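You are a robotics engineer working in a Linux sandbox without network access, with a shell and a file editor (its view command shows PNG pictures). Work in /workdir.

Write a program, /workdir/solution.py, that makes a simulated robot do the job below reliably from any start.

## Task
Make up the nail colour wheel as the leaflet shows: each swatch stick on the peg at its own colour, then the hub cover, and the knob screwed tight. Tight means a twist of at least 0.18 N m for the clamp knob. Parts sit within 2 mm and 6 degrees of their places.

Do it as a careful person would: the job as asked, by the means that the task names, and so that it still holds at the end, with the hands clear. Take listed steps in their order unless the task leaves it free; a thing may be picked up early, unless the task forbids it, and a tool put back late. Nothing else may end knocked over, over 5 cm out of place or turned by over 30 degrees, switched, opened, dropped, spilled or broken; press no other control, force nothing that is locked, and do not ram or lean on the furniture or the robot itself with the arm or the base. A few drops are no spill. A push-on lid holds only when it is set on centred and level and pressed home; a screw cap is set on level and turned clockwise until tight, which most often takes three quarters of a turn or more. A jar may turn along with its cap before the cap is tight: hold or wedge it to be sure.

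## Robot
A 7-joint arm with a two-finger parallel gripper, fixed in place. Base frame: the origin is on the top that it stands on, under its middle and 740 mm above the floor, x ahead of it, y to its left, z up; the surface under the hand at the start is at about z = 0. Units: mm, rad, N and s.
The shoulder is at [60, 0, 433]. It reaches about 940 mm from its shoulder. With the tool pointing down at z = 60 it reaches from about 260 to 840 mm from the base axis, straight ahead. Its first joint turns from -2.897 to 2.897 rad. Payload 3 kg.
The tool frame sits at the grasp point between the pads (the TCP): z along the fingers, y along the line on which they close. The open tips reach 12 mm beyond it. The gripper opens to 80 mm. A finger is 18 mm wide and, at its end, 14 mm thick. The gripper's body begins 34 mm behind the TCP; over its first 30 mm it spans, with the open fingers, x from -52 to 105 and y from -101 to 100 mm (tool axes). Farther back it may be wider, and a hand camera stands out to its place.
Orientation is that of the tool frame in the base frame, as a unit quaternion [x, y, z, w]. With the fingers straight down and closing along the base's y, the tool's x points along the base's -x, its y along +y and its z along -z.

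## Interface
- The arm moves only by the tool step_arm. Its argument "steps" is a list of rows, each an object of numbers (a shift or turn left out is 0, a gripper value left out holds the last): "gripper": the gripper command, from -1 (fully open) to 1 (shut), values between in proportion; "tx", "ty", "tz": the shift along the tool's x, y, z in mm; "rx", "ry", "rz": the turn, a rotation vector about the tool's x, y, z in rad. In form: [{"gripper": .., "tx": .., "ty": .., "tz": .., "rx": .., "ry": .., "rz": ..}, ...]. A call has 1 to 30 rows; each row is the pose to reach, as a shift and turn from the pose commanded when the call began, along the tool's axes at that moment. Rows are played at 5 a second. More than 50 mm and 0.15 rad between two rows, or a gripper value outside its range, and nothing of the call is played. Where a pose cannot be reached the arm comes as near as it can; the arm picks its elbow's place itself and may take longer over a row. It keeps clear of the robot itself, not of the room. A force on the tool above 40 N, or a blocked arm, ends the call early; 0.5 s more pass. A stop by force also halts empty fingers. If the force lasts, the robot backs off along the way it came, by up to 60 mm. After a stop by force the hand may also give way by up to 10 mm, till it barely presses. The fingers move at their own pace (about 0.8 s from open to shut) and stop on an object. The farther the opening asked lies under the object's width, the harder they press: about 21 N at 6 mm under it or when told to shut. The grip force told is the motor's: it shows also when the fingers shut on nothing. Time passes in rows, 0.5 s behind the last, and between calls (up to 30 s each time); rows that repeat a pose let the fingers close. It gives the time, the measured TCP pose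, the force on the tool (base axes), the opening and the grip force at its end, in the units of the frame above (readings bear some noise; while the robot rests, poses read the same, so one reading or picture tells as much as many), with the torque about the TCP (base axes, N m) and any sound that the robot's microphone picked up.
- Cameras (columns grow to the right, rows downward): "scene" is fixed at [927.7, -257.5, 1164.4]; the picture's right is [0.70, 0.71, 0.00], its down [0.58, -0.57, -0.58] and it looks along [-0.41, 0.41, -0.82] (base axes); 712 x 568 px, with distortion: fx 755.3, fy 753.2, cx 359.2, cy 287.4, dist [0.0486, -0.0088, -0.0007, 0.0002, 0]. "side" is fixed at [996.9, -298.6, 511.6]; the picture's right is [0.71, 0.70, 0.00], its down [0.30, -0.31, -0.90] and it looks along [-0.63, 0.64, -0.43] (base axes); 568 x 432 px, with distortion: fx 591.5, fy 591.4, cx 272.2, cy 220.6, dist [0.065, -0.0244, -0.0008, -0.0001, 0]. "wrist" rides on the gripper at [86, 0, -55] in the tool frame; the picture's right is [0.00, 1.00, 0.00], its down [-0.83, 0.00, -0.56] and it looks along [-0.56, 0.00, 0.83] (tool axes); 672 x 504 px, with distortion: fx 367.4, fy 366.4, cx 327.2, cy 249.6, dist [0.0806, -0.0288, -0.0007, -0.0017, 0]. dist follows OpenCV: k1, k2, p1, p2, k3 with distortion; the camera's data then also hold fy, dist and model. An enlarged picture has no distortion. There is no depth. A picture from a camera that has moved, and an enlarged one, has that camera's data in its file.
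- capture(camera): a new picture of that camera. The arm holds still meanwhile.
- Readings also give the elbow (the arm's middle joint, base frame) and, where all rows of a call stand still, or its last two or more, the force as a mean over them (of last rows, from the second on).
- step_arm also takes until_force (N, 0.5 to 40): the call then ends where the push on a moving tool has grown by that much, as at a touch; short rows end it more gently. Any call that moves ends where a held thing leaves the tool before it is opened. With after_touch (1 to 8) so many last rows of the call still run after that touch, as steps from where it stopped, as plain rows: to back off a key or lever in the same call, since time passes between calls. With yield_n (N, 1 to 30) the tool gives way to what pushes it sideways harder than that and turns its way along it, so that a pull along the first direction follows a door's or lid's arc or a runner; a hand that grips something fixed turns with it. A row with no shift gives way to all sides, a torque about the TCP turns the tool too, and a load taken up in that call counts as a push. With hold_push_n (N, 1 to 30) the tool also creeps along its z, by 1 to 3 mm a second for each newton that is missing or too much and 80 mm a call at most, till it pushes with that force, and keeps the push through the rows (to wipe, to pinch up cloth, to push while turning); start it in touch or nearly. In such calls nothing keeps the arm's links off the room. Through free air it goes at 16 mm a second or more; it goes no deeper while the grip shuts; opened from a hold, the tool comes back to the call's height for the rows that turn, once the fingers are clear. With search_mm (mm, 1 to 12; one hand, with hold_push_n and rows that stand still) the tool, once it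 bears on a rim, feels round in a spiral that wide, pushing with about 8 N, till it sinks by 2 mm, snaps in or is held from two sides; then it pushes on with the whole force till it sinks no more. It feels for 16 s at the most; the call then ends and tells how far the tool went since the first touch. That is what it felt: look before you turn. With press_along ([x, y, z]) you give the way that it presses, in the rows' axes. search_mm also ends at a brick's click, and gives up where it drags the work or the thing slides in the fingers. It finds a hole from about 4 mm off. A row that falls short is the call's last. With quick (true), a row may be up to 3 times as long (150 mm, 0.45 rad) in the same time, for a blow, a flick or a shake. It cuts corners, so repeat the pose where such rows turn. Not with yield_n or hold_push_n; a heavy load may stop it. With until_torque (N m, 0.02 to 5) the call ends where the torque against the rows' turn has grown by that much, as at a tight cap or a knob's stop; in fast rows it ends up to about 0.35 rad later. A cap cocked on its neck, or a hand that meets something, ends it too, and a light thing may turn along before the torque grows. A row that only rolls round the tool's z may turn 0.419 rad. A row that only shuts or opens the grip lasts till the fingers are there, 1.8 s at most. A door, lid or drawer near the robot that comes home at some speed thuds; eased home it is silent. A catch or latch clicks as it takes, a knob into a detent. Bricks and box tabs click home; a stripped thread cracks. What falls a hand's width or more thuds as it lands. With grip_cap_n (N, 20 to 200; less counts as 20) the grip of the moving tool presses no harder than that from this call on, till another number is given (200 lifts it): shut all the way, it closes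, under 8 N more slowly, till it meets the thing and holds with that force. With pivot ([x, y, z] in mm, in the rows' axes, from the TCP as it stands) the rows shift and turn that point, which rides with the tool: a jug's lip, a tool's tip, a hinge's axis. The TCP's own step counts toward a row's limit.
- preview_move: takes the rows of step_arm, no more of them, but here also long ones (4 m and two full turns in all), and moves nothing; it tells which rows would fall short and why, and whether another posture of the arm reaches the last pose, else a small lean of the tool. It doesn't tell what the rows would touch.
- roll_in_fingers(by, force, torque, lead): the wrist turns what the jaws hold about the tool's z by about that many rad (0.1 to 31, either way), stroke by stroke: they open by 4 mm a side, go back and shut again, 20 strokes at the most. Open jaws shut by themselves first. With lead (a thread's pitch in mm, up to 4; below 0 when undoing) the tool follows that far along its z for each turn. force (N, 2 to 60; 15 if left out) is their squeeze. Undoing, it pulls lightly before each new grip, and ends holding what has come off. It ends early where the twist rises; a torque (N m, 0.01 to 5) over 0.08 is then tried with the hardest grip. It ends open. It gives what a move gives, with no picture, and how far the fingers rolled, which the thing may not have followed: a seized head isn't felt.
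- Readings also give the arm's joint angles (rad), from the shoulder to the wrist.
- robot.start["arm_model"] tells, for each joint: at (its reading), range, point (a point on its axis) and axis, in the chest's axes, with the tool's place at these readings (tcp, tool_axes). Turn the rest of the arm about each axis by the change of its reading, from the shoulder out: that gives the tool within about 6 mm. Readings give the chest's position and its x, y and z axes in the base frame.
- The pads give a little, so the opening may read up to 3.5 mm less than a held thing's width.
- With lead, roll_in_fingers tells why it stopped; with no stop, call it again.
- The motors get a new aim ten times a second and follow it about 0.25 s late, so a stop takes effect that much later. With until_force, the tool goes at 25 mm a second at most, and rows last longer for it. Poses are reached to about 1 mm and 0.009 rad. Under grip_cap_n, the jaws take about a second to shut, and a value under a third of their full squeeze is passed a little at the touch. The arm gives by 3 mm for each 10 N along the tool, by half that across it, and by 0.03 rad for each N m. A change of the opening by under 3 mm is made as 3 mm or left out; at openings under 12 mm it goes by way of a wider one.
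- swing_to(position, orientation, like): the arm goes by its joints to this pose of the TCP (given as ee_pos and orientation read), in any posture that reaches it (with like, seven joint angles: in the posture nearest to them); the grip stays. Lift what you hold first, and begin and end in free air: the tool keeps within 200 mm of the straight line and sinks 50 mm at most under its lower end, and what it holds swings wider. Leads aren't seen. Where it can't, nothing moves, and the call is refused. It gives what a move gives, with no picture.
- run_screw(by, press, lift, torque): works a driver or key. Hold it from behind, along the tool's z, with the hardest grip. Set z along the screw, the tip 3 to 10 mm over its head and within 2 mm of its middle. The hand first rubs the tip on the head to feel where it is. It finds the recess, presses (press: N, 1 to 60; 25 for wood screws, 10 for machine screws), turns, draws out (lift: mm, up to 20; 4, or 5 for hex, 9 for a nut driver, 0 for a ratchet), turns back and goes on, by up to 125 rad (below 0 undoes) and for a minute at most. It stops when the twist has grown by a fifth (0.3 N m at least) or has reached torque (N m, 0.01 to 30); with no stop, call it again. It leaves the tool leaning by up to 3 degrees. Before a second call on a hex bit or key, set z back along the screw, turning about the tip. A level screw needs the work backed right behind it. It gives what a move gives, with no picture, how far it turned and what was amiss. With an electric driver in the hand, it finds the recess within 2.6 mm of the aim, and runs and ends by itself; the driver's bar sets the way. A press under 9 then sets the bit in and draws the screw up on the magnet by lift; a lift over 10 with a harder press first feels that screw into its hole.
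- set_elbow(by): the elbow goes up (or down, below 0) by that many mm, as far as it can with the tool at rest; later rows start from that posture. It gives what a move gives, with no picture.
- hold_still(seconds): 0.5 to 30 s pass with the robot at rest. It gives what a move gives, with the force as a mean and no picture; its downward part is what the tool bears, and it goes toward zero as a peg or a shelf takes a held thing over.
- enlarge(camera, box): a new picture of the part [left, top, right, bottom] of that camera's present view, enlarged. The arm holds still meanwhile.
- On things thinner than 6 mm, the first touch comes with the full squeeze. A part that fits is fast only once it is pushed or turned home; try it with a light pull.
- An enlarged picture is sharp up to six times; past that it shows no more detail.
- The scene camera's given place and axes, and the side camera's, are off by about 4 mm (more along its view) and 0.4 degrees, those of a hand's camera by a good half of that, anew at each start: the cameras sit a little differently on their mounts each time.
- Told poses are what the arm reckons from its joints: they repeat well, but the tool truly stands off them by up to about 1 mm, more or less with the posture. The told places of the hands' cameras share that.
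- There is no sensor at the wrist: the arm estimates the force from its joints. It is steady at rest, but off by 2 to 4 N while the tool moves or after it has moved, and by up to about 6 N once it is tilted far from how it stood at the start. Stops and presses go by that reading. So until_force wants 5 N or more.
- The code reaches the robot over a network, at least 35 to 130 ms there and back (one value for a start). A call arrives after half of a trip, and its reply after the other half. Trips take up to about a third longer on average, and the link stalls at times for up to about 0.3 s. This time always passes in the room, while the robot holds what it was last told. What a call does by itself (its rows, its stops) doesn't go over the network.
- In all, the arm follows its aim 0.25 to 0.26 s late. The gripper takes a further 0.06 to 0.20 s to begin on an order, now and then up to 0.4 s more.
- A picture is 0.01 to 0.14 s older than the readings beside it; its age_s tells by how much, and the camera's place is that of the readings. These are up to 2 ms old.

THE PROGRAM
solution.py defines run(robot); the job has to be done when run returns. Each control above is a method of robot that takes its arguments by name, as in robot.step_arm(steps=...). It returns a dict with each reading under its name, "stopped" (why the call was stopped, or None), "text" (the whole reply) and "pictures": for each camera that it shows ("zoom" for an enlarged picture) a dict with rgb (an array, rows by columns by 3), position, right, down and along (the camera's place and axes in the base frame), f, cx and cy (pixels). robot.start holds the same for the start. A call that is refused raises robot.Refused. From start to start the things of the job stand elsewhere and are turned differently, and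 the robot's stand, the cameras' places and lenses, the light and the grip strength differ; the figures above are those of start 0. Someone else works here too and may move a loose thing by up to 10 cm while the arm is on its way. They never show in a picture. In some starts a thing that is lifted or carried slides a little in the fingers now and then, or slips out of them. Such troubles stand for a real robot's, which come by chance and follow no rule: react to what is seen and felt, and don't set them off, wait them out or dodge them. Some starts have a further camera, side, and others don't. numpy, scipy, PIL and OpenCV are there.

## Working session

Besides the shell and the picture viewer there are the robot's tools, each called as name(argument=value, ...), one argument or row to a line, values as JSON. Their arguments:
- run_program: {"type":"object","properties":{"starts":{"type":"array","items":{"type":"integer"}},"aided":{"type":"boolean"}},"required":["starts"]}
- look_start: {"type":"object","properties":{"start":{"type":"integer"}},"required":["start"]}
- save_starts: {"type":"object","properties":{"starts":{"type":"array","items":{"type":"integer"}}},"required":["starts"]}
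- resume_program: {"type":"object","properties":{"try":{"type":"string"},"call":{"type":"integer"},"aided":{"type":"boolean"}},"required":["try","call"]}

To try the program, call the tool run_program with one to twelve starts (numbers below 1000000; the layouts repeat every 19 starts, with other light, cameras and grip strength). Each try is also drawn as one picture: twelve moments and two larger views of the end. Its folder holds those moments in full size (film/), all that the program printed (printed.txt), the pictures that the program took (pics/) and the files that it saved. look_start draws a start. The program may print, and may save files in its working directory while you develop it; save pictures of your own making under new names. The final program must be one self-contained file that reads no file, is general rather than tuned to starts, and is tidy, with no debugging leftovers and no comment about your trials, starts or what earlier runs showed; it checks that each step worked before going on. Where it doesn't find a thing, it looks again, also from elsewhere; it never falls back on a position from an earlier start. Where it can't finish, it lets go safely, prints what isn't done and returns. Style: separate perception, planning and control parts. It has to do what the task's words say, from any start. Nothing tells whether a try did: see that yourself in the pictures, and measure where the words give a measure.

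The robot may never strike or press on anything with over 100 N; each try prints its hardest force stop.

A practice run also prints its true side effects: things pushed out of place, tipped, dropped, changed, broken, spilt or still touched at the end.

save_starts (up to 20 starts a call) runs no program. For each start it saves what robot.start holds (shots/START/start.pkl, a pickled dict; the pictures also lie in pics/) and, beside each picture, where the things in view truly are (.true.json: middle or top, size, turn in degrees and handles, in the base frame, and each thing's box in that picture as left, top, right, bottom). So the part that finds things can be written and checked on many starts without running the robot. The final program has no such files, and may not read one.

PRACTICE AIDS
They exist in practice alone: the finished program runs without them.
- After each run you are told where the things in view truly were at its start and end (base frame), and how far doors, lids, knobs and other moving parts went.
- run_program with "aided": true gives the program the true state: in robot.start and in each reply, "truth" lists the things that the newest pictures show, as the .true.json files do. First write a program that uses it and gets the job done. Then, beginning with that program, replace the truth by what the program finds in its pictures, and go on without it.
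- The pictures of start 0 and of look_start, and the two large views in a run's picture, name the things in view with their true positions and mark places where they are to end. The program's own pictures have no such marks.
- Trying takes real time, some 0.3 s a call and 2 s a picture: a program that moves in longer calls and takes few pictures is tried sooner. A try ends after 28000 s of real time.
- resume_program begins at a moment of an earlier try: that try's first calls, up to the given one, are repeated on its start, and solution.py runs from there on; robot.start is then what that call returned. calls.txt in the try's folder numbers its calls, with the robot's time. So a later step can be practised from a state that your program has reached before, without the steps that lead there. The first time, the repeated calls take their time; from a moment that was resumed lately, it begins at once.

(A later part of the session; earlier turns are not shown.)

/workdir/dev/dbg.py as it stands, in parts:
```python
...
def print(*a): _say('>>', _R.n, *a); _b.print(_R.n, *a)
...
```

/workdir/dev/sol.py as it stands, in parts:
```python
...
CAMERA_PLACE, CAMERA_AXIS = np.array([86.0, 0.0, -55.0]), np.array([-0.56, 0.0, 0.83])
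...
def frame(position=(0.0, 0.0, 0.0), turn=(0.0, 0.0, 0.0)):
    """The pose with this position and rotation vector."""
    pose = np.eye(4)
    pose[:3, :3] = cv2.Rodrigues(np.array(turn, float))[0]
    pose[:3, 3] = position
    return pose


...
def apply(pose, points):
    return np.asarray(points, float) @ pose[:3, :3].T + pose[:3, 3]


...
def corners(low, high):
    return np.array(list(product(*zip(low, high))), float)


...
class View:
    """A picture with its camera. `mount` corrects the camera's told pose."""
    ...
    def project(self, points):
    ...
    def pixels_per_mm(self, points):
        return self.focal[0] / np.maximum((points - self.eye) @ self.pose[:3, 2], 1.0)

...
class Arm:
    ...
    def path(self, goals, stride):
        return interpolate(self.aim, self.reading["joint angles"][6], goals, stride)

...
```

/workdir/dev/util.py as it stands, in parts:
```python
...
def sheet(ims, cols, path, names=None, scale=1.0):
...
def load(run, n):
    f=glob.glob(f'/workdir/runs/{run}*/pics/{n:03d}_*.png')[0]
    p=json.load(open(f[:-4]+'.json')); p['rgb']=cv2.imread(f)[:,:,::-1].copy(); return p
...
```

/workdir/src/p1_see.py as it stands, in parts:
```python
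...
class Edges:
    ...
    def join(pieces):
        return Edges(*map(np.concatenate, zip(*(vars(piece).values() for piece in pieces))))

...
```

```bash
cd /workdir && cat dev/mk.sh dev/ed.py dev/dbg.py dev/x_all.py dev/br.sh dev/lg.sh dev/util.py; ls runs | tail -30; ls dev
```

```text
#!/bin/bash
cd /workdir; cat src/p[0-9]*.py | python3 -c "import sys; print(sys.stdin.read().rstrip())" > dev/sol.py; cp dev/sol.py solution.py
if [ -n "$1" ]; then cat dev/dbg.py "$@" >> solution.py; fi
python3 -m py_compile solution.py
class Ed:
    def __init__(s,p): s.p='/workdir/src/'+p; s.s=open(s.p).read()
    def __enter__(s): return s
    def __exit__(s,t,*a):
        if t is None: open(s.p,'w').write(s.s)
    def rep(s,a,b):
        assert a in s.s, a
        s.s=s.s.replace(a,b)
    def between(s,a,b,new):
        i=s.s.index(a); j=s.s.index(b,i+1) if b else len(s.s)
        s.s=s.s[:i]+new+s.s[j:]
    def add(s,t): s.s=s.s.rstrip()+'\n\n\n'+t.strip('\n')+'\n\n\n'

import pickle as _pk, builtins as _b, time as _time
np.set_printoptions(suppress=True, linewidth=200)
_LOG = []; _TXT = []
def _say(*a): _TXT.append(" ".join(map(str, a)))
def _p6(P, ref=None):
    d = difference(np.eye(4) if ref is None else ref, P)
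    return f"{d[:3].round(1)} {np.degrees(d[3:]).round(1)}"
def _sup(f): return f"q={f.quality:.2f} " + " ".join(f"{k[:3]}:{v:.2f}" for k, v in f.support.items())
class _Robot:
    def __init__(s, r): s._r = r; s.start = r.start; s.Refused = r.Refused; s.n = 0; s.truth = None; s.last = r.start; s.job = None
    def __getattr__(s, name):
        def call(**kw):
            s.n += 1
            r = getattr(s._r, name)(**kw)
            if r.get('truth'): s.truth = r['truth']
            if name in ('capture', 'enlarge'):
                j = s.job; pic = dict(list(r['pictures'].values())[0]); pic['rgb'] = np.asarray(pic['rgb'], np.uint8)
                _LOG.append(dict(n=s.n, pic=pic, reading={k: v for k, v in s.last.items() if k != 'pictures'}, truth=r.get('truth'),
                                 wheel=j.wheel, held=j.held, seated=list(j.seated), parts=dict(j.parts)))
            elif name == 'preview_move':
                if 'every row' not in r['text']: _say('   pv', s.n, r['text'][17:170])
            else:
                s.last = r
                t = r['text'].split('time_s')[0].strip().replace('\n', ' ')
                if r.get('stopped') or 'sound' in r or name not in ('step_arm', 'set_elbow') or t:
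                    _say(f"   [{s.n} {r['time_s']:.0f}s {name}] {r['ee_pos']} F={r['force']} T={r['ft_torque']} w={r['width']} {(r.get('stopped') or '')[11:150]} {r.get('sound','')} | {t[:250]}")
            return r
        return call
def _wrapf(name, show):
    f = globals()[name]
    def g(*a, **k):
        r = f(*a, **k); _say(f"  {_R.n} {name}", show(r, *a)); return r
    globals()[name] = g
_wrapf('fit_held', lambda r, v, s, hand, held: _p6(r.pose, hand @ held) + ' ' + _sup(r))
_wrapf('fit_seated', lambda r, v, name, w: name + ' ' + _sup(r))
_wrapf('track_wheel', lambda r, v, g, s: None if r is None else _p6(r, g))
_wrapf('identify', lambda r, v, name, last: f"{name} " + ('None' if r is None else f"{r[:3,3].round(1)} {_p6(r, last[name])}"))
_wrapf('fit_empty_wheel', lambda r, *a: f"{_p6(r.pose)} {_sup(r)}")
def print(*a): _say('>>', _R.n, *a); _b.print(_R.n, *a)
_Job = Job
class Job(_Job):
    def __init__(s, robot):
        global _R
        _R = _Robot(robot); _R.job = s
        super().__init__(_R)
def _dump():
    j = _R.job
    open('log.txt', 'w').write("\n".join(_TXT) + "\n")
    _pk.dump(dict(log=_LOG, mount=j.arm.mount, wheel=j.wheel, parts=j.parts, homes=j.homes, seated=j.seated, open_space=j.open_space), open('out.pkl', 'wb'))
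_cg = _Job.choose_grasp
def _choose(s, name):
    g = _cg(s, name); d = difference(plain_grasp(name, s.parts[name]), g)
    if np.abs(d[3:5]).max() > 0.01 or (name in COLOURS and abs(d[5]) > 0.01): _say('  grasp', name, np.degrees(d[3:]).round(0), round(twist(g), 2))
    return g
Job.choose_grasp = _choose
_wrapf('identify_askew', lambda r, v, name, *a: f"{name} " + ('None' if r is None else f"{_p6(r.pose)} {_sup(r)}"))
_note = Arm.note
def _note2(s, reading, aim):
    r = _note(s, reading, aim)
    if not r and not reading['stopped']: _say('   miss', _R.n, _p6(s.pose, aim), s.pose[:3, 3], round(twist(aim), 2), reading['joint angles'])
    return r
Arm.note = _note2
_wrapf('knob_gap', lambda r, *a: r and round(r, 2))
_wrapf('find_wheel', lambda r, v, g, s: None if r is None else _p6(r, g))
_wrapf('spot_wheel', lambda r, *a: [round(x[0], 2) for x in r])

def print(*a):
    _say('>>', _R.n, *a)
    if not str(a[0]).startswith('   '): _b.print(_R.n, *a)
def run(robot):
    job = Job(robot)
    try:
        job.locate_wheel(); job.calibrate(); job.survey()
        if len(job.parts) < 14: print('not found', [n for n in SHAPES if n not in job.parts])
        for name in SHAPES:
            if name == 'cover': _say('INSPECT'); job.inspect()
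            job.assemble(name)
        job.tighten()
        _say('INSPECT'); job.inspect()
        print('done')
    except Trouble as t:
        print('FAILED', t)
    finally:
        _dump()
#!/bin/bash
for d in /workdir/runs/$1*; do echo "== $d"; grep -v -E "  pv |track_wheel \[|fit_held|identify [a-z]+ \[|fit_seated|fit_empty_wheel|the force on the tool changed by as|the torque grew|it sank and bears|gap |spot_wheel|held -?[0-9]|INSPECT|  grasp |found 14" $d/log.txt | cut -c1-${2:-220}; done
#!/bin/bash
grep -v "  pv " /workdir/runs/$1*/log.txt | sed 's/the force on the tool changed by as much as was asked.*|/force/; s/it sank and bears again, or is held from two sides;/sank/; s/the commanded pose is now the measured one//' | cut -c1-${2:-200}
import pickle, numpy as np, cv2
def sheet(ims, cols, path, names=None, scale=1.0):
    out=[]
    h=max(i.shape[0] for i in ims); w=max(i.shape[1] for i in ims)
    for k,i in enumerate(ims):
        c=np.zeros((h,w,3),np.uint8); c[:i.shape[0],:i.shape[1]]=i[:,:,::-1]
        if scale!=1: c=cv2.resize(c,None,fx=scale,fy=scale,interpolation=cv2.INTER_AREA)
        if names: cv2.putText(c,str(names[k]),(5,20),0,0.6,(0,255,255),2)
        out.append(c)
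    while len(out)%cols: out.append(out[0]*0)
    cv2.imwrite(path,np.vstack([np.hstack(out[i:i+cols]) for i in range(0,len(out),cols)]))
import json, glob, os
def load(run, n):
    f=glob.glob(f'/workdir/runs/{run}*/pics/{n:03d}_*.png')[0]
    p=json.load(open(f[:-4]+'.json')); p['rgb']=cv2.imread(f)[:,:,::-1].copy(); return p
def draw(view, outline, pose, im=None, clear=None, k=1):
    import sol
    im=view.image.astype(np.uint8).copy() if im is None else im
    m=sol.match_edges(view,outline,pose,1.1,clear); e=m.errors(view,pose)
    for p,f,r in zip(view.project(sol.apply(pose,m.edges.point)),m.found,e):
        cv2.circle(im,tuple(int(round(x)) for x in p),k,(0,255,0) if f and abs(r)<0.45 else (255,0,0),-1)
    return im
def overlay(v,items,box,k=3,gain=1.0,extra=None):
    """items: (outline,pose,clear)"""
    import sol
    x0,y0,x1,y1=box
    im=cv2.resize(np.clip(v.image[y0:y1,x0:x1]*gain,0,255).astype(np.uint8),None,fx=k,fy=k,interpolation=cv2.INTER_CUBIC)
    P=lambda q: tuple(int(round(x)) for x in (q-[x0,y0]+0.5)*k-0.5)
    for outline,p,clear in items:
        m=sol.match_edges(v if clear is None else clear,outline,p,1.2); e=m.errors(p)
        for q,f,r,s in zip(v.project(sol.apply(p,m.edges.point)),m.found,e,m.scale):
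            cv2.circle(im,P(q),2 if k>1 else 1,(0,255,0) if f and abs(r)<max(0.45,0.9/s) else (255,0,0),-1)
    if extra is not None:
        for q in v.project(extra): cv2.circle(im,P(q),1,(0,128,255),-1)
    return im
def entry(o,n):
    import sol
    l=[l for l in o['log'] if l['n']==n][0]; r=l['reading']
    H=sol.frame(r['ee_pos'],sol.Rotation.from_quat(r['orientation']).as_rotvec())
    v=sol.View(l['pic'],o['mount']); v=v.without([sol.apply(H,f) for f in sol.fingers(r['width'])],0.3)
    return v,H,l
np.set_printoptions(suppress=True,linewidth=200)
def p6(P,ref=np.eye(4)):
    import sol
    d=sol.difference(ref,P); return f"{d[:3].round(2)} {np.degrees(d[3:]).round(2)}"
007_start9
008_start13
009_start13
010_start13
011_start13
012_start13
012_start6
012_start9
013_start6
014_start6
015_start6
016_start13
017_start13
018_start13
019_start1
019_start18
019_start5
019_start9
020_start1
020_start2
020_start3
020_start4
020_start7
020_start8
021_start0
021_start1
021_start11
021_start14
021_start17
021_start2
_r.py
a.png
all1.png
all2.png
b.png
base.py
br.sh
c.png
cols0.pkl
cols6.pkl
dbg.py
ed.py
fitstick.py
fitwheel.py
fitwheel2.py
geo.py
layouts.pkl
lg.sh
mk.sh
resume.py
sol.py
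t_a.py
t_b.py
t_c.py
t_col.py
t_find.py
t_fw.py
t_geo.py
t_geo2.py
t_held.py
t_knob.py
t_mask.py
t_ov.py
t_wheel.py
util.py
wheelfit.pkl
wheelfit2.pkl
x_all.py
x_ins.py
x_knob.py
x_place.py
x_rest.py
x_survey.py
x_track.py
```

```bash
cd /workdir && sed -n 312,340p src/p1_see.py; python3 - <<'E'
import pickle,numpy as np
L=pickle.load(open('dev/layouts.pkl','rb'))
print(type(L), len(L))
k=list(L)[0] if isinstance(L,dict) else 0
print(L[k])
E
ls shots/0 shots/0/pics; cat shots/0/pics/*wrist*.true.json | head -60
```

```text
    edges, _, normal = edges_in_view(view, outline, guess)
    if len(normal) < 8:
        return guess
    sigma = max(blur * view.pixels_per_mm(guess[:3, 3]), 1.0)
    smooth = cv2.GaussianBlur(np.log(view.image + 25), (0, 0), sigma)
    poses = guess @ np.array(changes)
    pixels = view.project(edges.point @ poses[:, :3, :3].transpose(0, 2, 1) + poses[:, None, :3, 3])
    slope = view.sample(pixels + sigma * normal, smooth) - view.sample(pixels - sigma * normal, smooth)
    strength = edge_strength(slope, edges.sign) * (view.sample(pixels, view.clear) > 0)
    weight = np.array([np.sum(edges.feature == name) for name in edges.feature]) ** -0.5
    return poses[np.argmax((strength / (strength + 0.25)) @ weight)]


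def edge_maps(view, middle, half, height, step, directions):
    """On a level plane: its points, and how clear an edge is for each outward direction and sign."""
    points, colours, clear = view.from_above(middle, half, height, step)
    inside = cv2.erode(clear, np.ones((5, 5), np.uint8))
    colours = np.log(colours + 25)
    slope_x, slope_y = (cv2.Sobel(colours, cv2.CV_32F, *order) / 8 for order in ((1, 0), (0, 1)))
    total = np.sqrt(np.sum(slope_x ** 2 + slope_y ** 2, -1)) + 1e-6
    maps = {}
    for index in range(directions):
        x, y, _ = unit(index * 2 * np.pi / directions).astype(np.float32)
        aligned = (edge_strength(x * slope_x + y * slope_y, 1) / total) ** 6 * total / (total + 0.04)
        maps[index, 1] = cv2.dilate(aligned * inside, np.ones((3, 3), np.uint8))
    for index in range(directions):
        maps[index, -1] = maps[(index + directions // 2) % directions, 1]
        maps[index, 0] = np.maximum(maps[index, 1], maps[index, -1])
    return points, maps
<class 'dict'> 19
[('colour wheel base', [462.0, 318.0, 30.0], 85.0), ('swatch stick', [200.0, 221.0, 34.0], -173.0), ('swatch stick', [638.0, 305.0, 34.0], 3.0), ('swatch stick', [185.0, 334.0, 34.0], -173.0), ('swatch stick', [204.0, 184.0, 34.0], -173.0), ('swatch stick', [634.0, 381.0, 34.0], 3.0), ('swatch stick', [642.0, 229.0, 34.0], 3.0), ('swatch stick', [190.0, 297.0, 34.0], -173.0), ('swatch stick', [644.0, 191.0, 34.0], 3.0), ('swatch stick', [180.0, 372.0, 34.0], -173.0), ('swatch stick', [636.0, 343.0, 34.0], 3.0), ('swatch stick', [195.0, 259.0, 34.0], -173.0), ('swatch stick', [640.0, 267.0, 34.0], 3.0), ('hub cover', [78.0, 263.0, 31.0], -173.0), ('clamp knob', [755.0, 272.0, 31.0], -177.0), ('colour wheel parts board', [140.0, 271.0, 16.0], 7.0)]
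shots/0:
pics
start.pkl

shots/0/pics:
000_scene.json
000_scene.png
000_scene.true.json
000_side.json
000_side.png
000_side.true.json
000_wrist.json
000_wrist.png
000_wrist.true.json
{"time_s": 0.0, "things": [{"name": "colour wheel base", "centre": [462.0, 318.0, 30.0], "size": [166.0, 166.0, 60.0], "yaw": 85.0, "tilt": 0, "foot_top_z": [0.0, 60.0], "box": [206, 366, 334, 458]}, {"name": "swatch stick", "centre": [200.0, 221.0, 34.0], "size": [89.0, 18.0, 7.0], "yaw": -173.0, "tilt": 0, "foot_top_z": [31.0, 38.0], "box": [109, 224, 161, 306]}, {"name": "swatch stick", "centre": [638.0, 305.0, 34.0], "size": [89.0, 18.0, 7.0], "yaw": 3.0, "tilt": 0, "foot_top_z": [31.0, 38.0], "box": [262, 479, 278, 508]}, {"name": "swatch stick", "centre": [185.0, 334.0, 34.0], "size": [89.0, 18.0, 7.0], "yaw": -173.0, "tilt": 0, "foot_top_z": [31.0, 38.0], "box": [243, 209, 277, 294]}, {"name": "swatch stick", "centre": [204.0, 184.0, 34.0], "size": [89.0, 18.0, 7.0], "yaw": -173.0, "tilt": 0, "foot_top_z": [31.0, 38.0], "box": [70, 240, 122, 311]}, {"name": "swatch stick", "centre": [634.0, 381.0, 34.0], "size": [89.0, 18.0, 7.0], "yaw": 3.0, "tilt": 0, "foot_top_z": [31.0, 38.0], "box": [314, 477, 326, 507]}, {"name": "swatch stick", "centre": [642.0, 229.0, 34.0], "size": [89.0, 18.0, 7.0], "yaw": 3.0, "tilt": 0, "foot_top_z": [31.0, 38.0], "box": [210, 481, 231, 509]}, {"name": "swatch stick", "centre": [190.0, 297.0, 34.0], "size": [89.0, 18.0, 7.0], "yaw": -173.0, "tilt": 0, "foot_top_z": [31.0, 38.0], "box": [199, 214, 239, 298]}, {"name": "swatch stick", "centre": [644.0, 191.0, 34.0], "size": [89.0, 18.0, 7.0], "yaw": 3.0, "tilt": 0, "foot_top_z": [31.0, 38.0], "box": [184, 482, 207, 509]}, {"name": "swatch stick", "centre": [180.0, 372.0, 34.0], "size": [89.0, 18.0, 7.0], "yaw":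 -173.0, "tilt": 0, "foot_top_z": [31.0, 38.0], "box": [288, 204, 317, 290]}, {"name": "swatch stick", "centre": [636.0, 343.0, 34.0], "size": [89.0, 18.0, 7.0], "yaw": 3.0, "tilt": 0, "foot_top_z": [31.0, 38.0], "box": [288, 477, 302, 507]}, {"name": "swatch stick", "centre": [195.0, 259.0, 34.0], "size": [89.0, 18.0, 7.0], "yaw": -173.0, "tilt": 0, "foot_top_z": [31.0, 38.0], "box": [153, 219, 200, 302]}, {"name": "swatch stick", "centre": [640.0, 267.0, 34.0], "size": [89.0, 18.0, 7.0], "yaw": 3.0, "tilt": 0, "foot_top_z": [31.0, 38.0], "box": [237, 480, 254, 508]}, {"name": "hub cover", "centre": [78.0, 263.0, 31.0], "size": [80.0, 80.0, 21.0], "yaw": -173.0, "tilt": 0, "foot_top_z": [20.0, 41.0], "box": [85, 64, 208, 181]}, {"name": "clamp knob", "centre": [755.0, 272.0, 31.0], "size": [32.0, 32.0, 21.0], "yaw": -177.0, "tilt": 0, "foot_top_z": [20.0, 41.0]}, {"name": "colour wheel parts board", "centre": [140.0, 271.0, 16.0], "size": [210.0, 240.0, 31.0], "yaw": 7.0, "tilt": 0, "foot_top_z": [0.0, 31.0], "box": [8, 29, 338, 307]}]}
```

```bash
cd /workdir && dev/br.sh 021 260; cat dev/resume.py dev/base.py
```

```text
== /workdir/runs/021_start0
>> 378 cover: the fingers met something beside it
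  393 identify_askew cover [ 77.1 262.3  39.6] [ 0.3 -0.2 -0. ] q=0.71 bor:0.75 bos:0.70 dis:0.70
>> 405 cover: it is out of reach
  419 identify_askew cover [ 77.3 262.2  39.3] [ 0.3 -0.2  0. ] q=0.73 bor:0.75 bos:0.67 dis:0.75
>> 428 cover: the fingers met something beside it
  442 identify_askew cover None
>> 442 cover: it was not where it had been
  474 identify_askew cover [ 78.3 264.8  41.6] [ 0.6 -0.2 -0. ] q=0.82 bor:1.00 bos:0.80 dis:0.72
>> 483 cover: the fingers met something beside it
  497 identify_askew cover [ 78.4 264.6  41.5] [ 0.6  0.1 -0. ] q=0.84 bor:1.00 bos:0.77 dis:0.78
>> 506 cover: the fingers met something beside it
  520 identify_askew cover [ 77.4 262.1  39.5] [ 0.4 -0.2  0. ] q=0.73 bor:0.72 bos:0.70 dis:0.74
>> 531 cover: it is out of reach
>> 531 FAILED cover could not be put on
== /workdir/runs/021_start1
   [107 186s step_arm] [373.1, -135.8, 31.4] F=[0.8, 0.7, 0.8] T=[-0.01, 0.26, 0.08] w=11.2 row 1: the force on the tool passed its limit at 40 N (the readings are from after the stop); the commanded pose is now the measured one  | 
== /workdir/runs/021_start11
== /workdir/runs/021_start14
== /workdir/runs/021_start17
>> 496 done
== /workdir/runs/021_start2
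>> 376 cover: it is out of reach
>> 389 cover: it is out of reach
>> 402 cover: it is out of reach
>> 415 cover: it is out of reach
>> 428 cover: it is out of reach
>> 441 cover: it is out of reach
>> 454 cover: it is out of reach
>> 454 FAILED cover could not be put on
"""usage: resume.py RUN N body.py : builds solution.py that restores the job's state as of picture N"""
import sys, pickle, glob, base64, subprocess
run, n, body = sys.argv[1], int(sys.argv[2]), sys.argv[3]
o = pickle.load(open(glob.glob(f'/workdir/runs/{run}*/out.pkl')[0], 'rb'))
l = [l for l in o['log'] if l['n'] >= n]
l = l[0] if l else dict(o, held=None)
st = dict(wheel=l['wheel'], held=l['held'], seated=l['seated'], parts=l['parts'], homes=o['homes'], open_space=o['open_space'], mount=o['mount'])
src = f'''
def _restore(robot):
    import base64
    st = _pk.loads(base64.b64decode({base64.b64encode(pickle.dumps(st))!r}))
    job = Job(robot); job.arm.mount = st.pop('mount'); vars(job).update(st); _R.n = {n}
    if 'joint angles' not in job.arm.reading or 'ee_pos' not in job.arm.reading: raise SystemExit('no reading')
    return job
'''
open('/workdir/dev/_r.py', 'w').write(src)
subprocess.run(['/workdir/dev/mk.sh', 'dev/_r.py', body])
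import numpy as np, cv2, pickle
from scipy.spatial.transform import Rotation as Rot

def down(yaw, lean=0.0):
    """tool pointing down; yaw = heading of the tool's -x"""
    return Rot.from_euler('z', yaw).as_matrix() @ np.diag([-1., 1., -1.]) @ Rot.from_euler('y', lean).as_matrix()

class Arm:
    def __init__(s, robot):
        s.r = robot; s.last = robot.start; s.yaw = 0.0; s.lean = 0.0
        s.sync()
    def sync(s):
        s.p = np.array(s.last['ee_pos'], float); s.R = Rot.from_quat(s.last['orientation']).as_matrix()
    def rows(s, p, yaw, lean, mm=40, rad=0.12):
        n = max(1, int(np.ceil(max(np.linalg.norm(p-s.p)/mm, np.hypot(yaw-s.yaw, lean-s.lean)/rad))))
        return [(s.p+(p-s.p)*i/n, down(s.yaw+(yaw-s.yaw)*i/n, s.lean+(lean-s.lean)*i/n)) for i in range(1, n+1)]
    def enc(s, poses, grip=None):
        rows = []
        for p, R in poses:
            a = s.R.T @ (p - s.p); b = Rot.from_matrix(s.R.T @ R).as_rotvec()
            row = dict(tx=a[0], ty=a[1], tz=a[2], rx=b[0], ry=b[1], rz=b[2])
            if grip is not None: row['gripper'] = grip
            rows.append({k: float(v) for k, v in row.items()})
        return rows
    def go(s, p, yaw=None, lean=0.0, grip=None, mm=40, rad=0.12, **kw):
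        yaw = s.yaw if yaw is None else yaw
        poses = s.rows(np.array(p, float), yaw, lean, mm, rad); poses.append(poses[-1])
        s.yaw, s.lean = yaw, lean
        for i in range(0, len(poses), 20):
            part = poses[i:i+20]
            s.last = s.r.step_arm(steps=s.enc(part, grip), **kw)
            if s.last['stopped'] or np.linalg.norm(s.last['ee_pos'] - part[-1][0]) > 3:
                print('OFF', p, yaw, s.last['text']); s.sync(); return s.last
            s.p, s.R = part[-1]
        return s.last
    def preview(s, way):
        return s.r.preview_move(steps=s.enc([(np.array(p, float), down(y, l)) for p, y, l in way]))
```

```bash
cd /workdir && python3 - <<'E'
import pickle,numpy as np
L=pickle.load(open('dev/layouts.pkl','rb'))
for k,v in L.items():
    st=pickle.load(open(f'shots/{k}/start.pkl','rb'))
    s=[]
    for n,c,y in v:
        r=np.hypot(c[0]-60,c[1])
        if n=='colour wheel base' or (r<330 and 'board' not in n): s.append(f"{n.split()[-1] if 'wheel' not in n else 'W'}({c[0]:.0f},{c[1]:.0f}|{y:.0f}° r{r:.0f})")
    print(k,' '.join(s))
E
```

```text
0 W(462,318|85° r513) stick(200,221|-173° r262) stick(204,184|-173° r234) stick(190,297|-173° r324) stick(195,259|-173° r292) cover(78,263|-173° r264)
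1 W(326,-100|-67° r284) stick(180,-254|-141° r281) stick(132,-195|-141° r208) stick(108,-166|-141° r173) stick(204,-283|-141° r318) stick(156,-225|-141° r245) knob(67,-297|39° r297)
2 W(440,300|87° r484) stick(193,221|-172° r258) stick(198,183|-172° r229) stick(183,296|-172° r321) stick(188,258|-172° r288) cover(72,262|-172° r262)
3 W(432,299|8° r477) stick(210,240|174° r283) stick(206,202|174° r249) stick(214,277|174° r317) cover(101,308|174° r311)
4 W(440,283|137° r474) stick(201,240|174° r278) stick(197,202|174° r244) stick(205,278|174° r314) cover(93,309|174° r311)
5 W(208,517|-126° r538) stick(163,308|-135° r325) stick(190,281|-135° r310) cover(41,266|-135° r267)
6 W(415,280|11° r452) stick(190,207|170° r244) stick(184,170|170° r210) stick(203,282|170° r316) stick(197,244|170° r280) cover(87,283|170° r284)
7 W(398,335|-82° r476) stick(219,248|-168° r295) stick(227,211|-168° r269) stick(211,285|-168° r323) cover(94,279|-168° r281)
8 W(430,320|23° r489) stick(223,211|178° r267) stick(222,173|178° r237) stick(224,249|178° r298) cover(109,272|178° r276)
9 W(197,436|-138° r457) stick(93,282|-142° r284) stick(117,252|-142° r258) stick(70,312|-142° r312) cover(-33,256|-142° r272)
10 W(485,268|-73° r502) stick(269,199|178° r289) stick(267,161|178° r262) stick(270,237|178° r317) cover(156,260|178° r277)
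11 W(440,276|169° r470) stick(223,209|-170° r265) stick(230,171|-170° r241) stick(209,284|-170° r321) stick(216,246|-170° r291) cover(99,244|-170° r247)
12 W(440,315|-161° r494) stick(248,246|-166° r310) stick(257,209|-166° r287) cover(122,274|-166° r281)
13 W(453,334|177° r516) stick(206,241|174° r282) stick(203,204|174° r249) stick(210,279|174° r317) cover(97,309|174° r311)
14 W(434,265|75° r458) stick(229,187|178° r252) stick(227,149|178° r224) stick(231,263|178° r314) stick(230,225|178° r282) cover(116,248|178° r254)
15 W(436,269|27° r462) stick(252,212|-175° r286) stick(255,175|-175° r262) stick(248,250|-175° r313) cover(132,259|-175° r269)
16 W(478,282|-15° r504) stick(237,174|168° r248) stick(229,136|168° r217) stick(253,248|168° r314) stick(245,211|168° r281) cover(136,253|168° r264)
17 W(447,313|-66° r498) stick(203,188|173° r236) stick(198,151|173° r205) stick(213,264|173° r305) stick(208,226|173° r270) cover(96,260|173° r262)
18 W(490,224|78° r485) stick(265,162|161° r261) stick(253,126|161° r230) stick(289,234|161° r327) stick(277,198|161° r294) cover(174,253|161° r277)
```

View /workdir/start0/pics/000_scene.png

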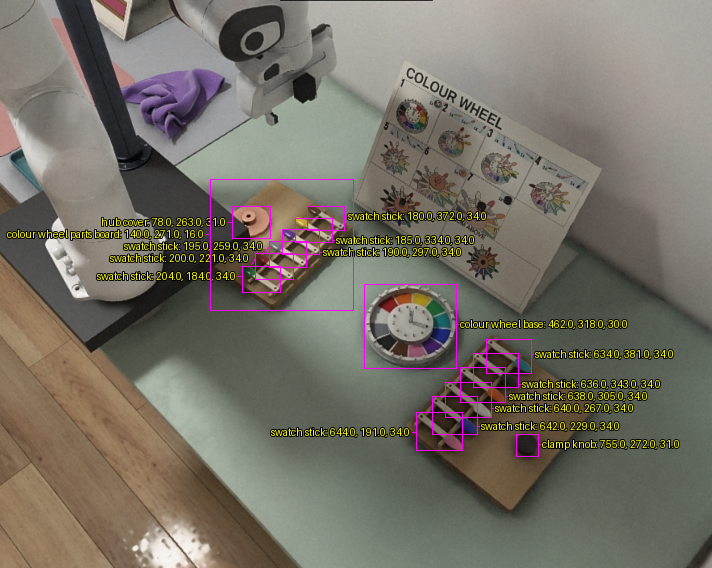

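View /workdir/start0/pics/000_wrist.png

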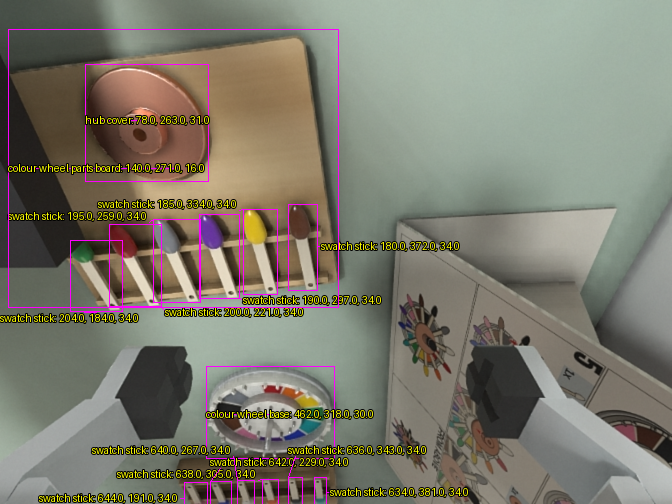

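```bash
cd /workdir && ls runs/021_start0/film runs/021_start0/pics | head -40; grep -n -E "^\s*\[?3(6|7)[0-9]|>> 378|grasp cover" runs/021_start0/log.txt | cut -c1-260 | head -40; grep -n -E "cover|\[3[67][0-9]" runs/020_start2/log.txt runs/019_start9/log.txt | cut -c1-260 | head -40
```

```text
runs/021_start0/film:
00_0s.png
01_26s.png
02_72s.png
03_95s.png
04_134s.png
05_171s.png
06_238s.png
07_298s.png
08_414s.png
09_514s.png
10_676s.png
11_714s.png

runs/021_start0/pics:
000_scene.json
000_scene.png
000_side.json
000_side.png
000_wrist.json
000_wrist.png
004_wrist.json
004_wrist.png
009_wrist.json
009_wrist.png
014_wrist.json
014_wrist.png
019_wrist.json
019_wrist.png
024_wrist.json
024_wrist.png
028_wrist.json
028_wrist.png
031_wrist.json
031_wrist.png
034_wrist.json
034_wrist.png
037_wrist.json
037_wrist.png
040_wrist.json
131:  grasp cover [16.  0. 92.] 3.18
132:  368 identify cover [ 78.4 264.2  40.5] [ 1.8 -1.2  0.2] [ 0.  0. -0.]
140:  grasp cover [16.  1. 93.] 3.18
141:   [378 577s step_arm] [80.7, 267.0, 47.3] F=[-0.6, 0.6, 4.2] T=[-0.06, -0.08, 0.05] w=41.5 row 5: the force on the tool changed by as much as was asked; the commanded pose now lies on the row's line, as far along as the tool got  | 
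142:>> 378 cover: the fingers met something beside it
150:  grasp cover [16.  1. 93.] 3.18
171:  grasp cover [16.  1. 92.] 3.18
179:  grasp cover [16.  1. 92.] 3.18
188:  grasp cover [16.  1. 92.] 3.18
198:  grasp cover [16.  0. 92.] 3.18
206:  grasp cover [16.  1. 93.] 3.18
215:  grasp cover [16.  1. 93.] 3.18
223:  grasp cover [16.  1. 93.] 3.18
232:  grasp cover [16.  1. 93.] 3.18
runs/020_start2/log.txt:12:   [53 104s step_arm] [378.3, 301.4, 29.7] F=[-1.6, 1.6, 1.3] T=[0.08, -0.26, 0.05] w=9.4 row 5: it sank and bears again, or is held from two sides; the commanded pose is now the measured one  | 
runs/020_start2/log.txt:147:  grasp cover [  8.   8. -88.] -0.0
runs/020_start2/log.txt:148:  399 identify cover [ 71.9 262.   40.5] [3.2 1.5 0.2] [ 0.  0. -0.]
runs/020_start2/log.txt:201:  grasp cover [  8.   8. -87.] -0.0
runs/020_start2/log.txt:208:  469 fit_seated cover q=0.84 bos:0.90 dis:0.81
runs/019_start9/log.txt:99:  223 identify blue [363.7 521.6  35.9] [-0.5  1.1  1.2] [ 0.   0.  -0.4]
runs/019_start9/log.txt:207:  grasp cover [  7.   8. -80.] -0.52
runs/019_start9/log.txt:208:  457 identify cover [-33.3 256.7  40.8] [1.3 1.4 1.2] [0. 0. 0.]
runs/019_start9/log.txt:266:  grasp cover [  7.   8. -80.] -0.52
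runs/019_start9/log.txt:273:>> 529 cover: the arm did not get there: out of reach
runs/019_start9/log.txt:274:  537 identify_askew cover [244.8 386.2  46. ] [ 0.2 -0.4  0. ] q=0.87 bor:0.71 bos:0.95 dis:0.89
runs/019_start9/log.txt:280:  553 fit_seated cover q=0.87 bos:0.70 dis:0.95
```

```bash
cd /workdir && python3 - <<'E'
import pickle,numpy as np,cv2,sys
sys.path.insert(0,'dev')
from util import *
ims=[];names=[]
for k in (0,1,2,5,9,11):
    st=pickle.load(open(f'shots/{k}/start.pkl','rb'))
    for c in ('side','scene'):
        if c in st['pictures']:
            im=np.asarray(st['pictures'][c]['rgb']); ims.append(im); names.append(f'{k} {c}'); break
sheet(ims,3,'dev/a.png',names,0.9)
print(st.keys()); print(st['arm_model'])
E
```

```text
dict_keys(['stopped', 'text', 'time_s', 'ee_pos', 'orientation', 'force', 'ft_torque', 'width', 'grasp_force', 'joint angles', 'elbow', 'chest position', 'chest axes', 'pictures', 'arm_model'])
{'at': [1.19799, -0.0925, 0.05672, 2.50175, 0.00803, 0.73217, 1.24774], 'range': [[-2.86234, 2.86234], [-1.72788, 1.72788], [-2.86234, 2.86234], [0.10472, 3.03687], [-2.86234, 2.86234], [-0.57596, 3.12414], [-3.64774, 2.07694]], 'point': [[60.0, 0.0, 0.0], [60.0, 0.0, 0.0], [49.4, -27.2, 314.7], [74.9, 50.9, 322.3], [175.0, 352.8, 91.8], [175.0, 352.8, 91.8], [202.8, 436.3, -15.2]], 'axis': [[0.0, 0.0, 1.0], [-0.9313, 0.3642, 0.0], [-0.0336, -0.086, 0.9957], [-0.9504, 0.3111, -0.0052], [0.2117, 0.6341, -0.7438], [-0.9485, 0.3168, 0.0001], [-0.0001, 0.0, -1.0]], 'slides': [False, False, False, False, False, False, False], 'tcp': [202.8, 436.3, -115.2], 'tool_axes': [[-1.0, -0.0007, 0.0001], [-0.0007, 1.0, 0.0], [-0.0001, 0.0, -1.0]]}
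```

View /workdir/dev/a.png

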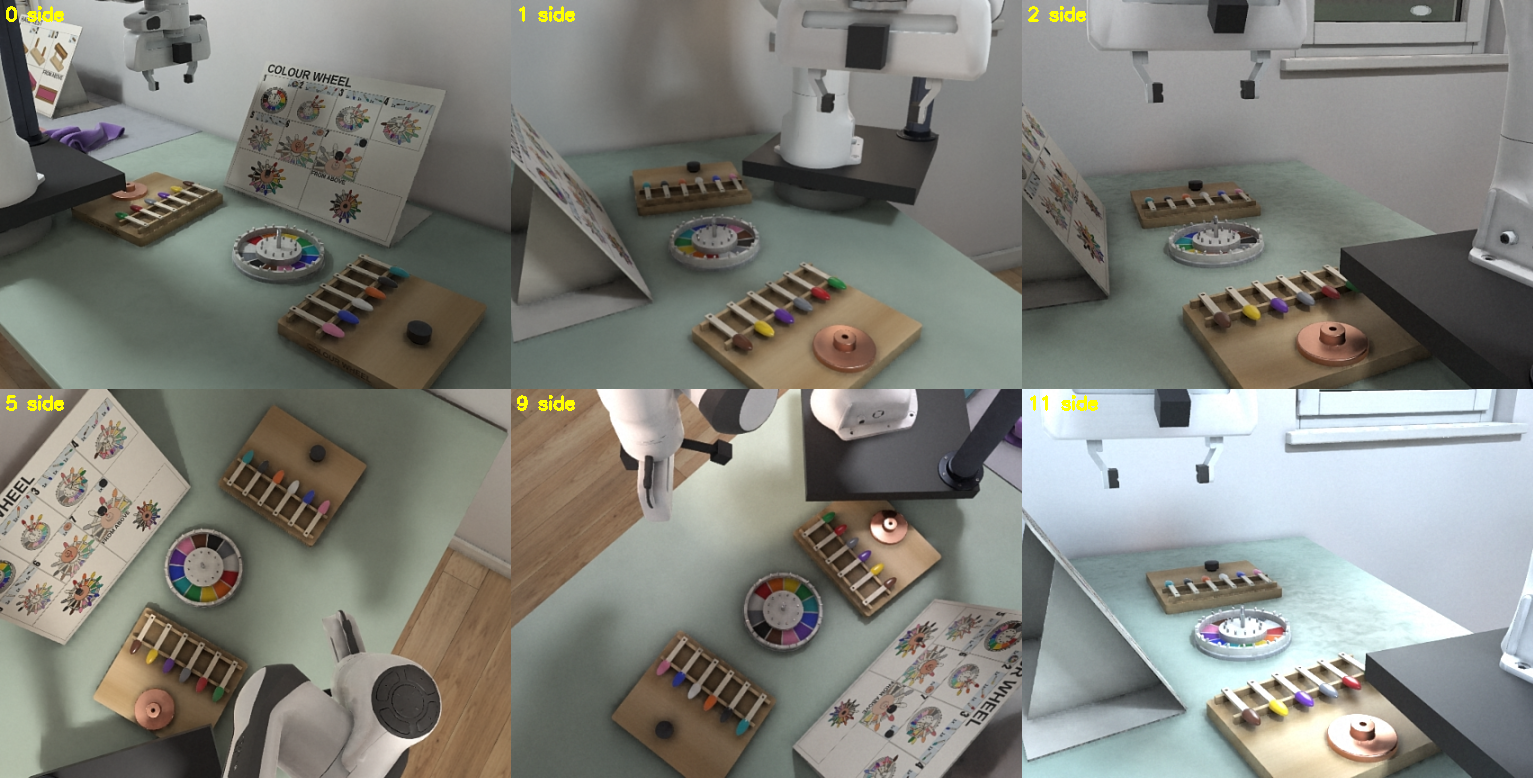

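```bash
cd /workdir && sed -n 145,210p runs/020_start2/log.txt | cut -c1-250; sed -n 395,420p runs/020_start2/calls.txt | cut -c1-200
```

```text
   pv 395  row 30 (row 30: the arm would meet the robot's body; short by 19.0 mm and 0.0 rad; no clear posture reaches the last pose from here; it does with the to
   pv 396  row 28, 30 (row 28: the arm would meet the robot's body; short by 43.0 mm and 0.017 rad; no clear posture reaches the last pose from here; it does with 
  grasp cover [  8.   8. -88.] -0.0
  399 identify cover [ 71.9 262.   40.5] [3.2 1.5 0.2] [ 0.  0. -0.]
   pv 400  row 6 (row 6: the arm would meet the robot's body; short by 17.0 mm and 0.0 rad; no clear posture reaches the last pose from here; it does with the tool
   pv 401  row 22 (row 22: the arm would meet the robot's body; short by 32.0 mm and 0.0 rad; no clear posture reaches the last pose from here; it does with the to
   pv 402  row 22 (row 22: the arm would meet the robot's body; short by 32.0 mm and 0.0 rad; no clear posture reaches the last pose from here; it does with the to
   pv 403  row 25, 26 (row 25: the arm would meet the robot's body; short by 12.0 mm and 0.0 rad; no clear posture reaches the last pose from here; it does with th
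   pv 404  row 26 (row 26: the arm would meet the robot's body; short by 32.0 mm and 0.0 rad; no clear posture reaches the last pose from here; it does with the to
   pv 405  row 29, 30 (row 29: the arm would meet the robot's body; short by 13.0 mm and 0.0 rad; no clear posture reaches the last pose from here; it does with th
   pv 406  row 29, 30 (row 29: the arm would meet the robot's body; short by 13.0 mm and 0.0 rad; no clear posture reaches the last pose from here; it does with th
   pv 407  row 30 (row 30: the arm would meet the robot's body; short by 32.0 mm and 0.0 rad; no clear posture reaches the last pose from here; it does with the to
   pv 408  row 29, 30 (row 29: the arm would meet the robot's body; short by 12.0 mm and 0.0 rad; no clear posture reaches the last pose from here; it does with th
   pv 409  row 30 (row 30: the arm would meet the robot's body; short by 32.0 mm and 0.0 rad; no clear posture reaches the last pose from here; it does with the to
   pv 410  row 30 (row 30: the arm would meet the robot's body; short by 32.0 mm and 0.0 rad; no clear posture reaches the last pose from here; it does with the to
   pv 411  row 30 (row 30: the arm would meet the robot's body; short by 22.0 mm and 0.0 rad; no clear posture reaches the last pose from here; it does with the to
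   pv 412  row 26 (row 26: the arm would meet the robot's body; short by 27.0 mm and 0.0 rad; no clear posture reaches the last pose from here; it does with the to
   pv 413  row 26 (row 26: the arm would meet the robot's body; short by 27.0 mm and 0.0 rad; no clear posture reaches the last pose from here; it does with the to
   pv 414  row 30 (row 30: the arm would meet the robot's body; short by 27.0 mm and 0.0 rad; no clear posture reaches the last pose from here; it does with the to
   pv 415  row 30 (row 30: the arm would meet the robot's body; short by 27.0 mm and 0.0 rad; no clear posture reaches the last pose from here; it does with the to
   pv 416  row 30 (row 30: the arm would meet the robot's body; short by 27.0 mm and 0.0 rad; no clear posture reaches the last pose from here; it does with the to
   pv 417  row 30 (row 30: the arm would meet the robot's body; short by 27.0 mm and 0.0 rad; no clear posture reaches the last pose from here; it does with the to
   pv 418  row 5 (row 5: the arm would meet the robot's body; short by 9.0 mm and 0.0 rad; no clear posture reaches the last pose from here; it does with the tool 
   pv 419  row 22 (row 22: the arm would meet the robot's body; short by 31.0 mm and 0.0 rad; no clear posture reaches the last pose from here; it does with the to
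   pv 420  row 22 (row 22: the arm would meet the robot's body; short by 31.0 mm and 0.0 rad; no clear posture reaches the last pose from here; it does with the to
   pv 421  row 26 (row 26: the arm would meet the robot's body; short by 23.0 mm and 0.0 rad; no clear posture reaches the last pose from here; it does with the to
   pv 422  row 26 (row 26: the arm would meet the robot's body; short by 22.0 mm and 0.0 rad; no clear posture reaches the last pose from here; it does with the to
   pv 423  row 30 (row 30: the arm would meet the robot's body; short by 23.0 mm and 0.0 rad; no clear posture reaches the last pose from here; it does with the to
   pv 424  row 30 (row 30: the arm would meet the robot's body; short by 22.0 mm and 0.0 rad; no clear posture reaches the last pose from here; it does with the to
   pv 425  row 30 (row 30: the arm would meet the robot's body; short by 22.0 mm and 0.0 rad; no clear posture reaches the last pose from here; it does with the to
   pv 426  row 30 (row 30: the arm would meet the robot's body; short by 23.0 mm and 0.0 rad; no clear posture reaches the last pose from here; it does with the to
   pv 427  row 30 (row 30: the arm would meet the robot's body; short by 31.0 mm and 0.0 rad; no clear posture reaches the last pose from here; it does with the to
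   pv 428  row 30 (row 30: the arm would meet the robot's body; short by 31.0 mm and 0.0 rad; no clear posture reaches the last pose from here; it does with the to
   pv 429  row 28, 29, 30 (row 28: the arm would meet the robot's body; short by 6.0 mm and 0.0 rad; no clear posture reaches the last pose from here; it does with
   pv 430  row 6 (row 6: the arm would meet the robot's body; short by 10.0 mm and 0.0 rad; no clear posture reaches the last pose from here; it does with the tool
   pv 431  row 5 (row 5: the arm would meet the robot's body; short by 10.0 mm and 0.0 rad; no clear posture reaches the last pose from here; it does with the tool
   pv 432  row 23 (row 23: the arm would meet the robot's body; short by 23.0 mm and 0.0 rad; no clear posture reaches the last pose from here; it does with the to
   pv 433  row 22 (row 22: the arm would meet the robot's body; short by 22.0 mm and 0.0 rad; no clear posture reaches the last pose from here; it does with the to
   pv 434  row 26 (row 26: the arm would meet the robot's body; short by 17.0 mm and 0.0 rad; no clear posture reaches the last pose from here; it does with the to
   pv 435  row 25 (row 25: the arm would meet the robot's body; short by 17.0 mm and 0.0 rad; no clear posture reaches the last pose from here; it does with the to
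   pv 436  row 26 (row 26: the arm would meet the robot's body; short by 27.0 mm and 0.0 rad; no clear posture reaches the last pose from here; it does with the to
   pv 437  row 26 (row 26: the arm would meet the robot's body; short by 27.0 mm and 0.0 rad; no clear posture reaches the last pose from here; it does with the to
   pv 438  row 30 (row 30: the arm would meet the robot's body; short by 17.0 mm and 0.0 rad; no clear posture reaches the last pose from here; it does with the to
   pv 439  row 30 (row 30: the arm would meet the robot's body; short by 17.0 mm and 0.0 rad; no clear posture reaches the last pose from here; it does with the to
   pv 440  row 30 (row 30: the arm would meet the robot's body; short by 28.0 mm and 0.0 rad; no clear posture reaches the last pose from here; it does with the to
   pv 441  row 30 (row 30: the arm would meet the robot's body; short by 28.0 mm and 0.0 rad; no clear posture reaches the last pose from here; it does with the to
   pv 442  row 30 (row 30: the arm would meet the robot's body; short by 28.0 mm and 0.0 rad; no clear posture reaches the last pose from here; it does with the to
   pv 443  row 30 (row 30: the arm would meet the robot's body; short by 28.0 mm and 0.0 rad; no clear posture reaches the last pose from here; it does with the to
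   pv 444  row 30 (row 30: the arm would meet the robot's body; short by 17.0 mm and 0.0 rad; no clear posture reaches the last pose from here; it does with the to
   pv 445  row 30 (row 30: the arm would meet the robot's body; short by 18.0 mm and 0.0 rad; no clear posture reaches the last pose from here; it does with the to
   pv 446  row 30 (row 30: the arm would meet the robot's body; short by 27.0 mm and 0.0 rad; no clear posture reaches the last pose from here; it does with the to
   pv 447  row 30 (row 30: the arm would meet the robot's body; short by 27.0 mm and 0.0 rad; no clear posture reaches the last pose from here; it does with the to
   pv 448  row 30 (row 30: the arm would meet the robot's body; short by 22.0 mm and 0.0 rad; no clear posture reaches the last pose from here; it does with the to
   pv 449  row 30 (row 30: the arm would meet the robot's body; short by 24.0 mm and 0.0 rad; no clear posture reaches the last pose from here; it does with the to
   pv 450  row 30 (row 30: the arm would meet the robot's body; short by 18.0 mm and 0.0 rad; no clear posture reaches the last pose from here; it does with the to
   pv 451  row 28, 30 (row 28: the arm would meet the robot's body; short by 45.0 mm and 0.017 rad; no clear posture reaches the last pose from here; it does with 
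  grasp cover [  8.   8. -87.] -0.0
   [454 531s step_arm] [72.0, 262.7, 41.8] F=[-2.4, 0.1, 1.4] T=[-0.05, -0.12, 0.12] w=42.2 row 2: the force on the tool passed its limit at 40 N (the readings are from after the stop); the commanded pose is now the measured one  | 
  461 fit_held [ 0.4 -0.4  0.6] [-0.1  0.2  0. ] q=0.89 bor:1.00 bos:0.80 dis:0.86
  461 track_wheel [0.3 0.3 0.2] [0. 0. 0.]
  463 fit_held [-0.1 -0.   0.3] [ 0.  -0.1 -0. ] q=0.91 bor:1.00 bos:0.90 dis:0.84
  463 track_wheel [ 0.1 -0.2  0.2] [ 0.  0. -0.]
  469 track_wheel [-0.3 -0.  -0.3] [ 0.  0. -0.]
  469 fit_seated cover q=0.84 bos:0.90 dis:0.81
  474 identify knob [748.4 268.1  40.2] [-0.3  0.   1.1] [ 0.  0. -0.]
  482 fit_held [ 0.1 -0.5 -0.4] [-0.  -0.6 -0. ] q=0.94 ski:0.94 top:0.94
395 519.0 s preview_move
396 519.0 s preview_move
397 519.1 s preview_move
398 522.7 s step_arm
399 522.8 s capture
400 523.1 s preview_move
401 523.2 s preview_move
402 523.3 s preview_move
403 523.4 s preview_move
404 523.5 s preview_move
405 523.6 s preview_move
406 523.7 s preview_move
407 523.8 s preview_move
408 523.9 s preview_move
409 524.0 s preview_move
410 524.0 s preview_move
411 524.1 s preview_move
412 524.2 s preview_move
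413 524.3 s preview_move
414 524.4 s preview_move
415 524.5 s preview_move
416 524.6 s preview_move
417 524.7 s preview_move
418 524.7 s preview_move
419 524.8 s preview_move
420 524.9 s preview_move
```

```bash
cd /workdir && dev/mk.sh && cat > dev/t_plate.py <<'E'
import pickle,numpy as np,cv2,sys
sys.path.insert(0,'dev')
from util import *
from sol import *
def box_edges(lo,hi):
    c=corners(lo,hi); return [(c[i],c[j]) for i in range(8) for j in range(i) if np.sum(c[i]!=c[j])==1]
def drawl(im,v,segs,box,k,col):
    for a,b in segs:
        pts=v.project(np.linspace(a,b,20)); pts=((pts-box[:2]+0.5)*k-0.5).round().astype(np.int32)
        cv2.polylines(im,[pts],False,col,1)
ims=[];names=[]
for k in range(19):
    st=pickle.load(open(f'shots/{k}/start.pkl','rb'))
    H=frame(st['ee_pos'],Rotation.from_quat(st['orientation']).as_rotvec())
    for c in ('side','scene'):
        if c not in st['pictures']: continue
        v=View(st['pictures'][c]); p=v.project(apply(H,(20,0,-50))); s=v.pixels_per_mm(H[:3,3])
        h,w=v.image.shape[:2]
        if not(40<p[0]<w-40 and 30<p[1]<h-40): continue
        look=H[:3,:3].T@(H[:3,3]-v.eye); look/=np.linalg.norm(look)
        print(k,c,round(s,2),look.round(2))
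        if abs(look[1])<0.65: continue
        half=int(120*s); box=np.array([p[0]-half,p[1]-half]).round().astype(int); K=450/(2*half)
        M=np.array([[K,0,(-box[0]+0.5)*K-0.5],[0,K,(-box[1]+0.5)*K-0.5]])
        im=cv2.warpAffine(v.image.astype(np.uint8),M,(450,450),flags=cv2.INTER_CUBIC)
        C=H@frame(CAMERA_PLACE,(0,-0.593,0))
        drawl(im,v,[(apply(C,a),apply(C,b)) for a,b in box_edges((-13.7,)*3,(13.7,)*3)],box,K,(255,0,0))
        drawl(im,v,[(apply(H,a),apply(H,b)) for a,b in box_edges((-52,-15,-64),(-32,15,-34))],box,K,(0,255,0))
        ims.append(im); names.append(f'{k} {c}')
sheet(ims[:8],4,'dev/a.png',names)
E
python3 dev/t_plate.py
```

```text
0 side 0.52 [0.78 0.59 0.23]
0 scene 0.55 [0.6  0.46 0.65]
1 side 1.08 [ 0.95 -0.19  0.25]
1 scene 1.12 [-0.2  -0.73  0.65]
2 side 1.15 [-0.97 -0.22  0.08]
3 side 0.7 [-0.94 -0.09  0.32]
3 scene 0.93 [0.54 0.55 0.64]
4 side 0.6 [0.08 0.23 0.97]
4 scene 0.68 [-0.73 -0.44  0.52]
5 side 0.72 [-0.17 -0.12  0.98]
5 scene 0.97 [ 0.78 -0.38  0.5 ]
6 side 0.59 [-0.83 -0.55  0.07]
6 scene 1.06 [0.73 0.09 0.68]
7 side 0.45 [-0.91 -0.4   0.08]
7 scene 1.04 [ 0.56 -0.14  0.82]
8 side 0.58 [-0.76 -0.6   0.23]
8 scene 1.23 [0.65 0.28 0.71]
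9 side 0.68 [-0.17 -0.51  0.84]
9 scene 1.06 [ 0.68 -0.36  0.63]
10 side 0.59 [-0.83 -0.5   0.27]
10 scene 0.88 [0.61 0.1  0.79]
11 side 1.1 [-0.98 -0.16  0.13]
12 side 0.59 [-0.96 -0.17  0.21]
12 scene 0.53 [-0.5  -0.53  0.69]
13 scene 0.97 [0.64 0.69 0.35]
14 side 0.62 [-0.98 -0.09  0.2 ]
14 scene 0.85 [0.57 0.65 0.5 ]
15 side 0.62 [-0.9  -0.43  0.1 ]
15 scene 0.86 [0.52 0.09 0.85]
16 side 0.49 [-0.89 -0.36  0.29]
16 scene 1.01 [0.66 0.55 0.51]
17 side 0.99 [-0.97 -0.12  0.21]
17 scene 0.72 [0.62 0.71 0.32]
18 side 0.61 [-0.99  0.01  0.14]
18 scene 0.98 [0.54 0.7  0.47]
```

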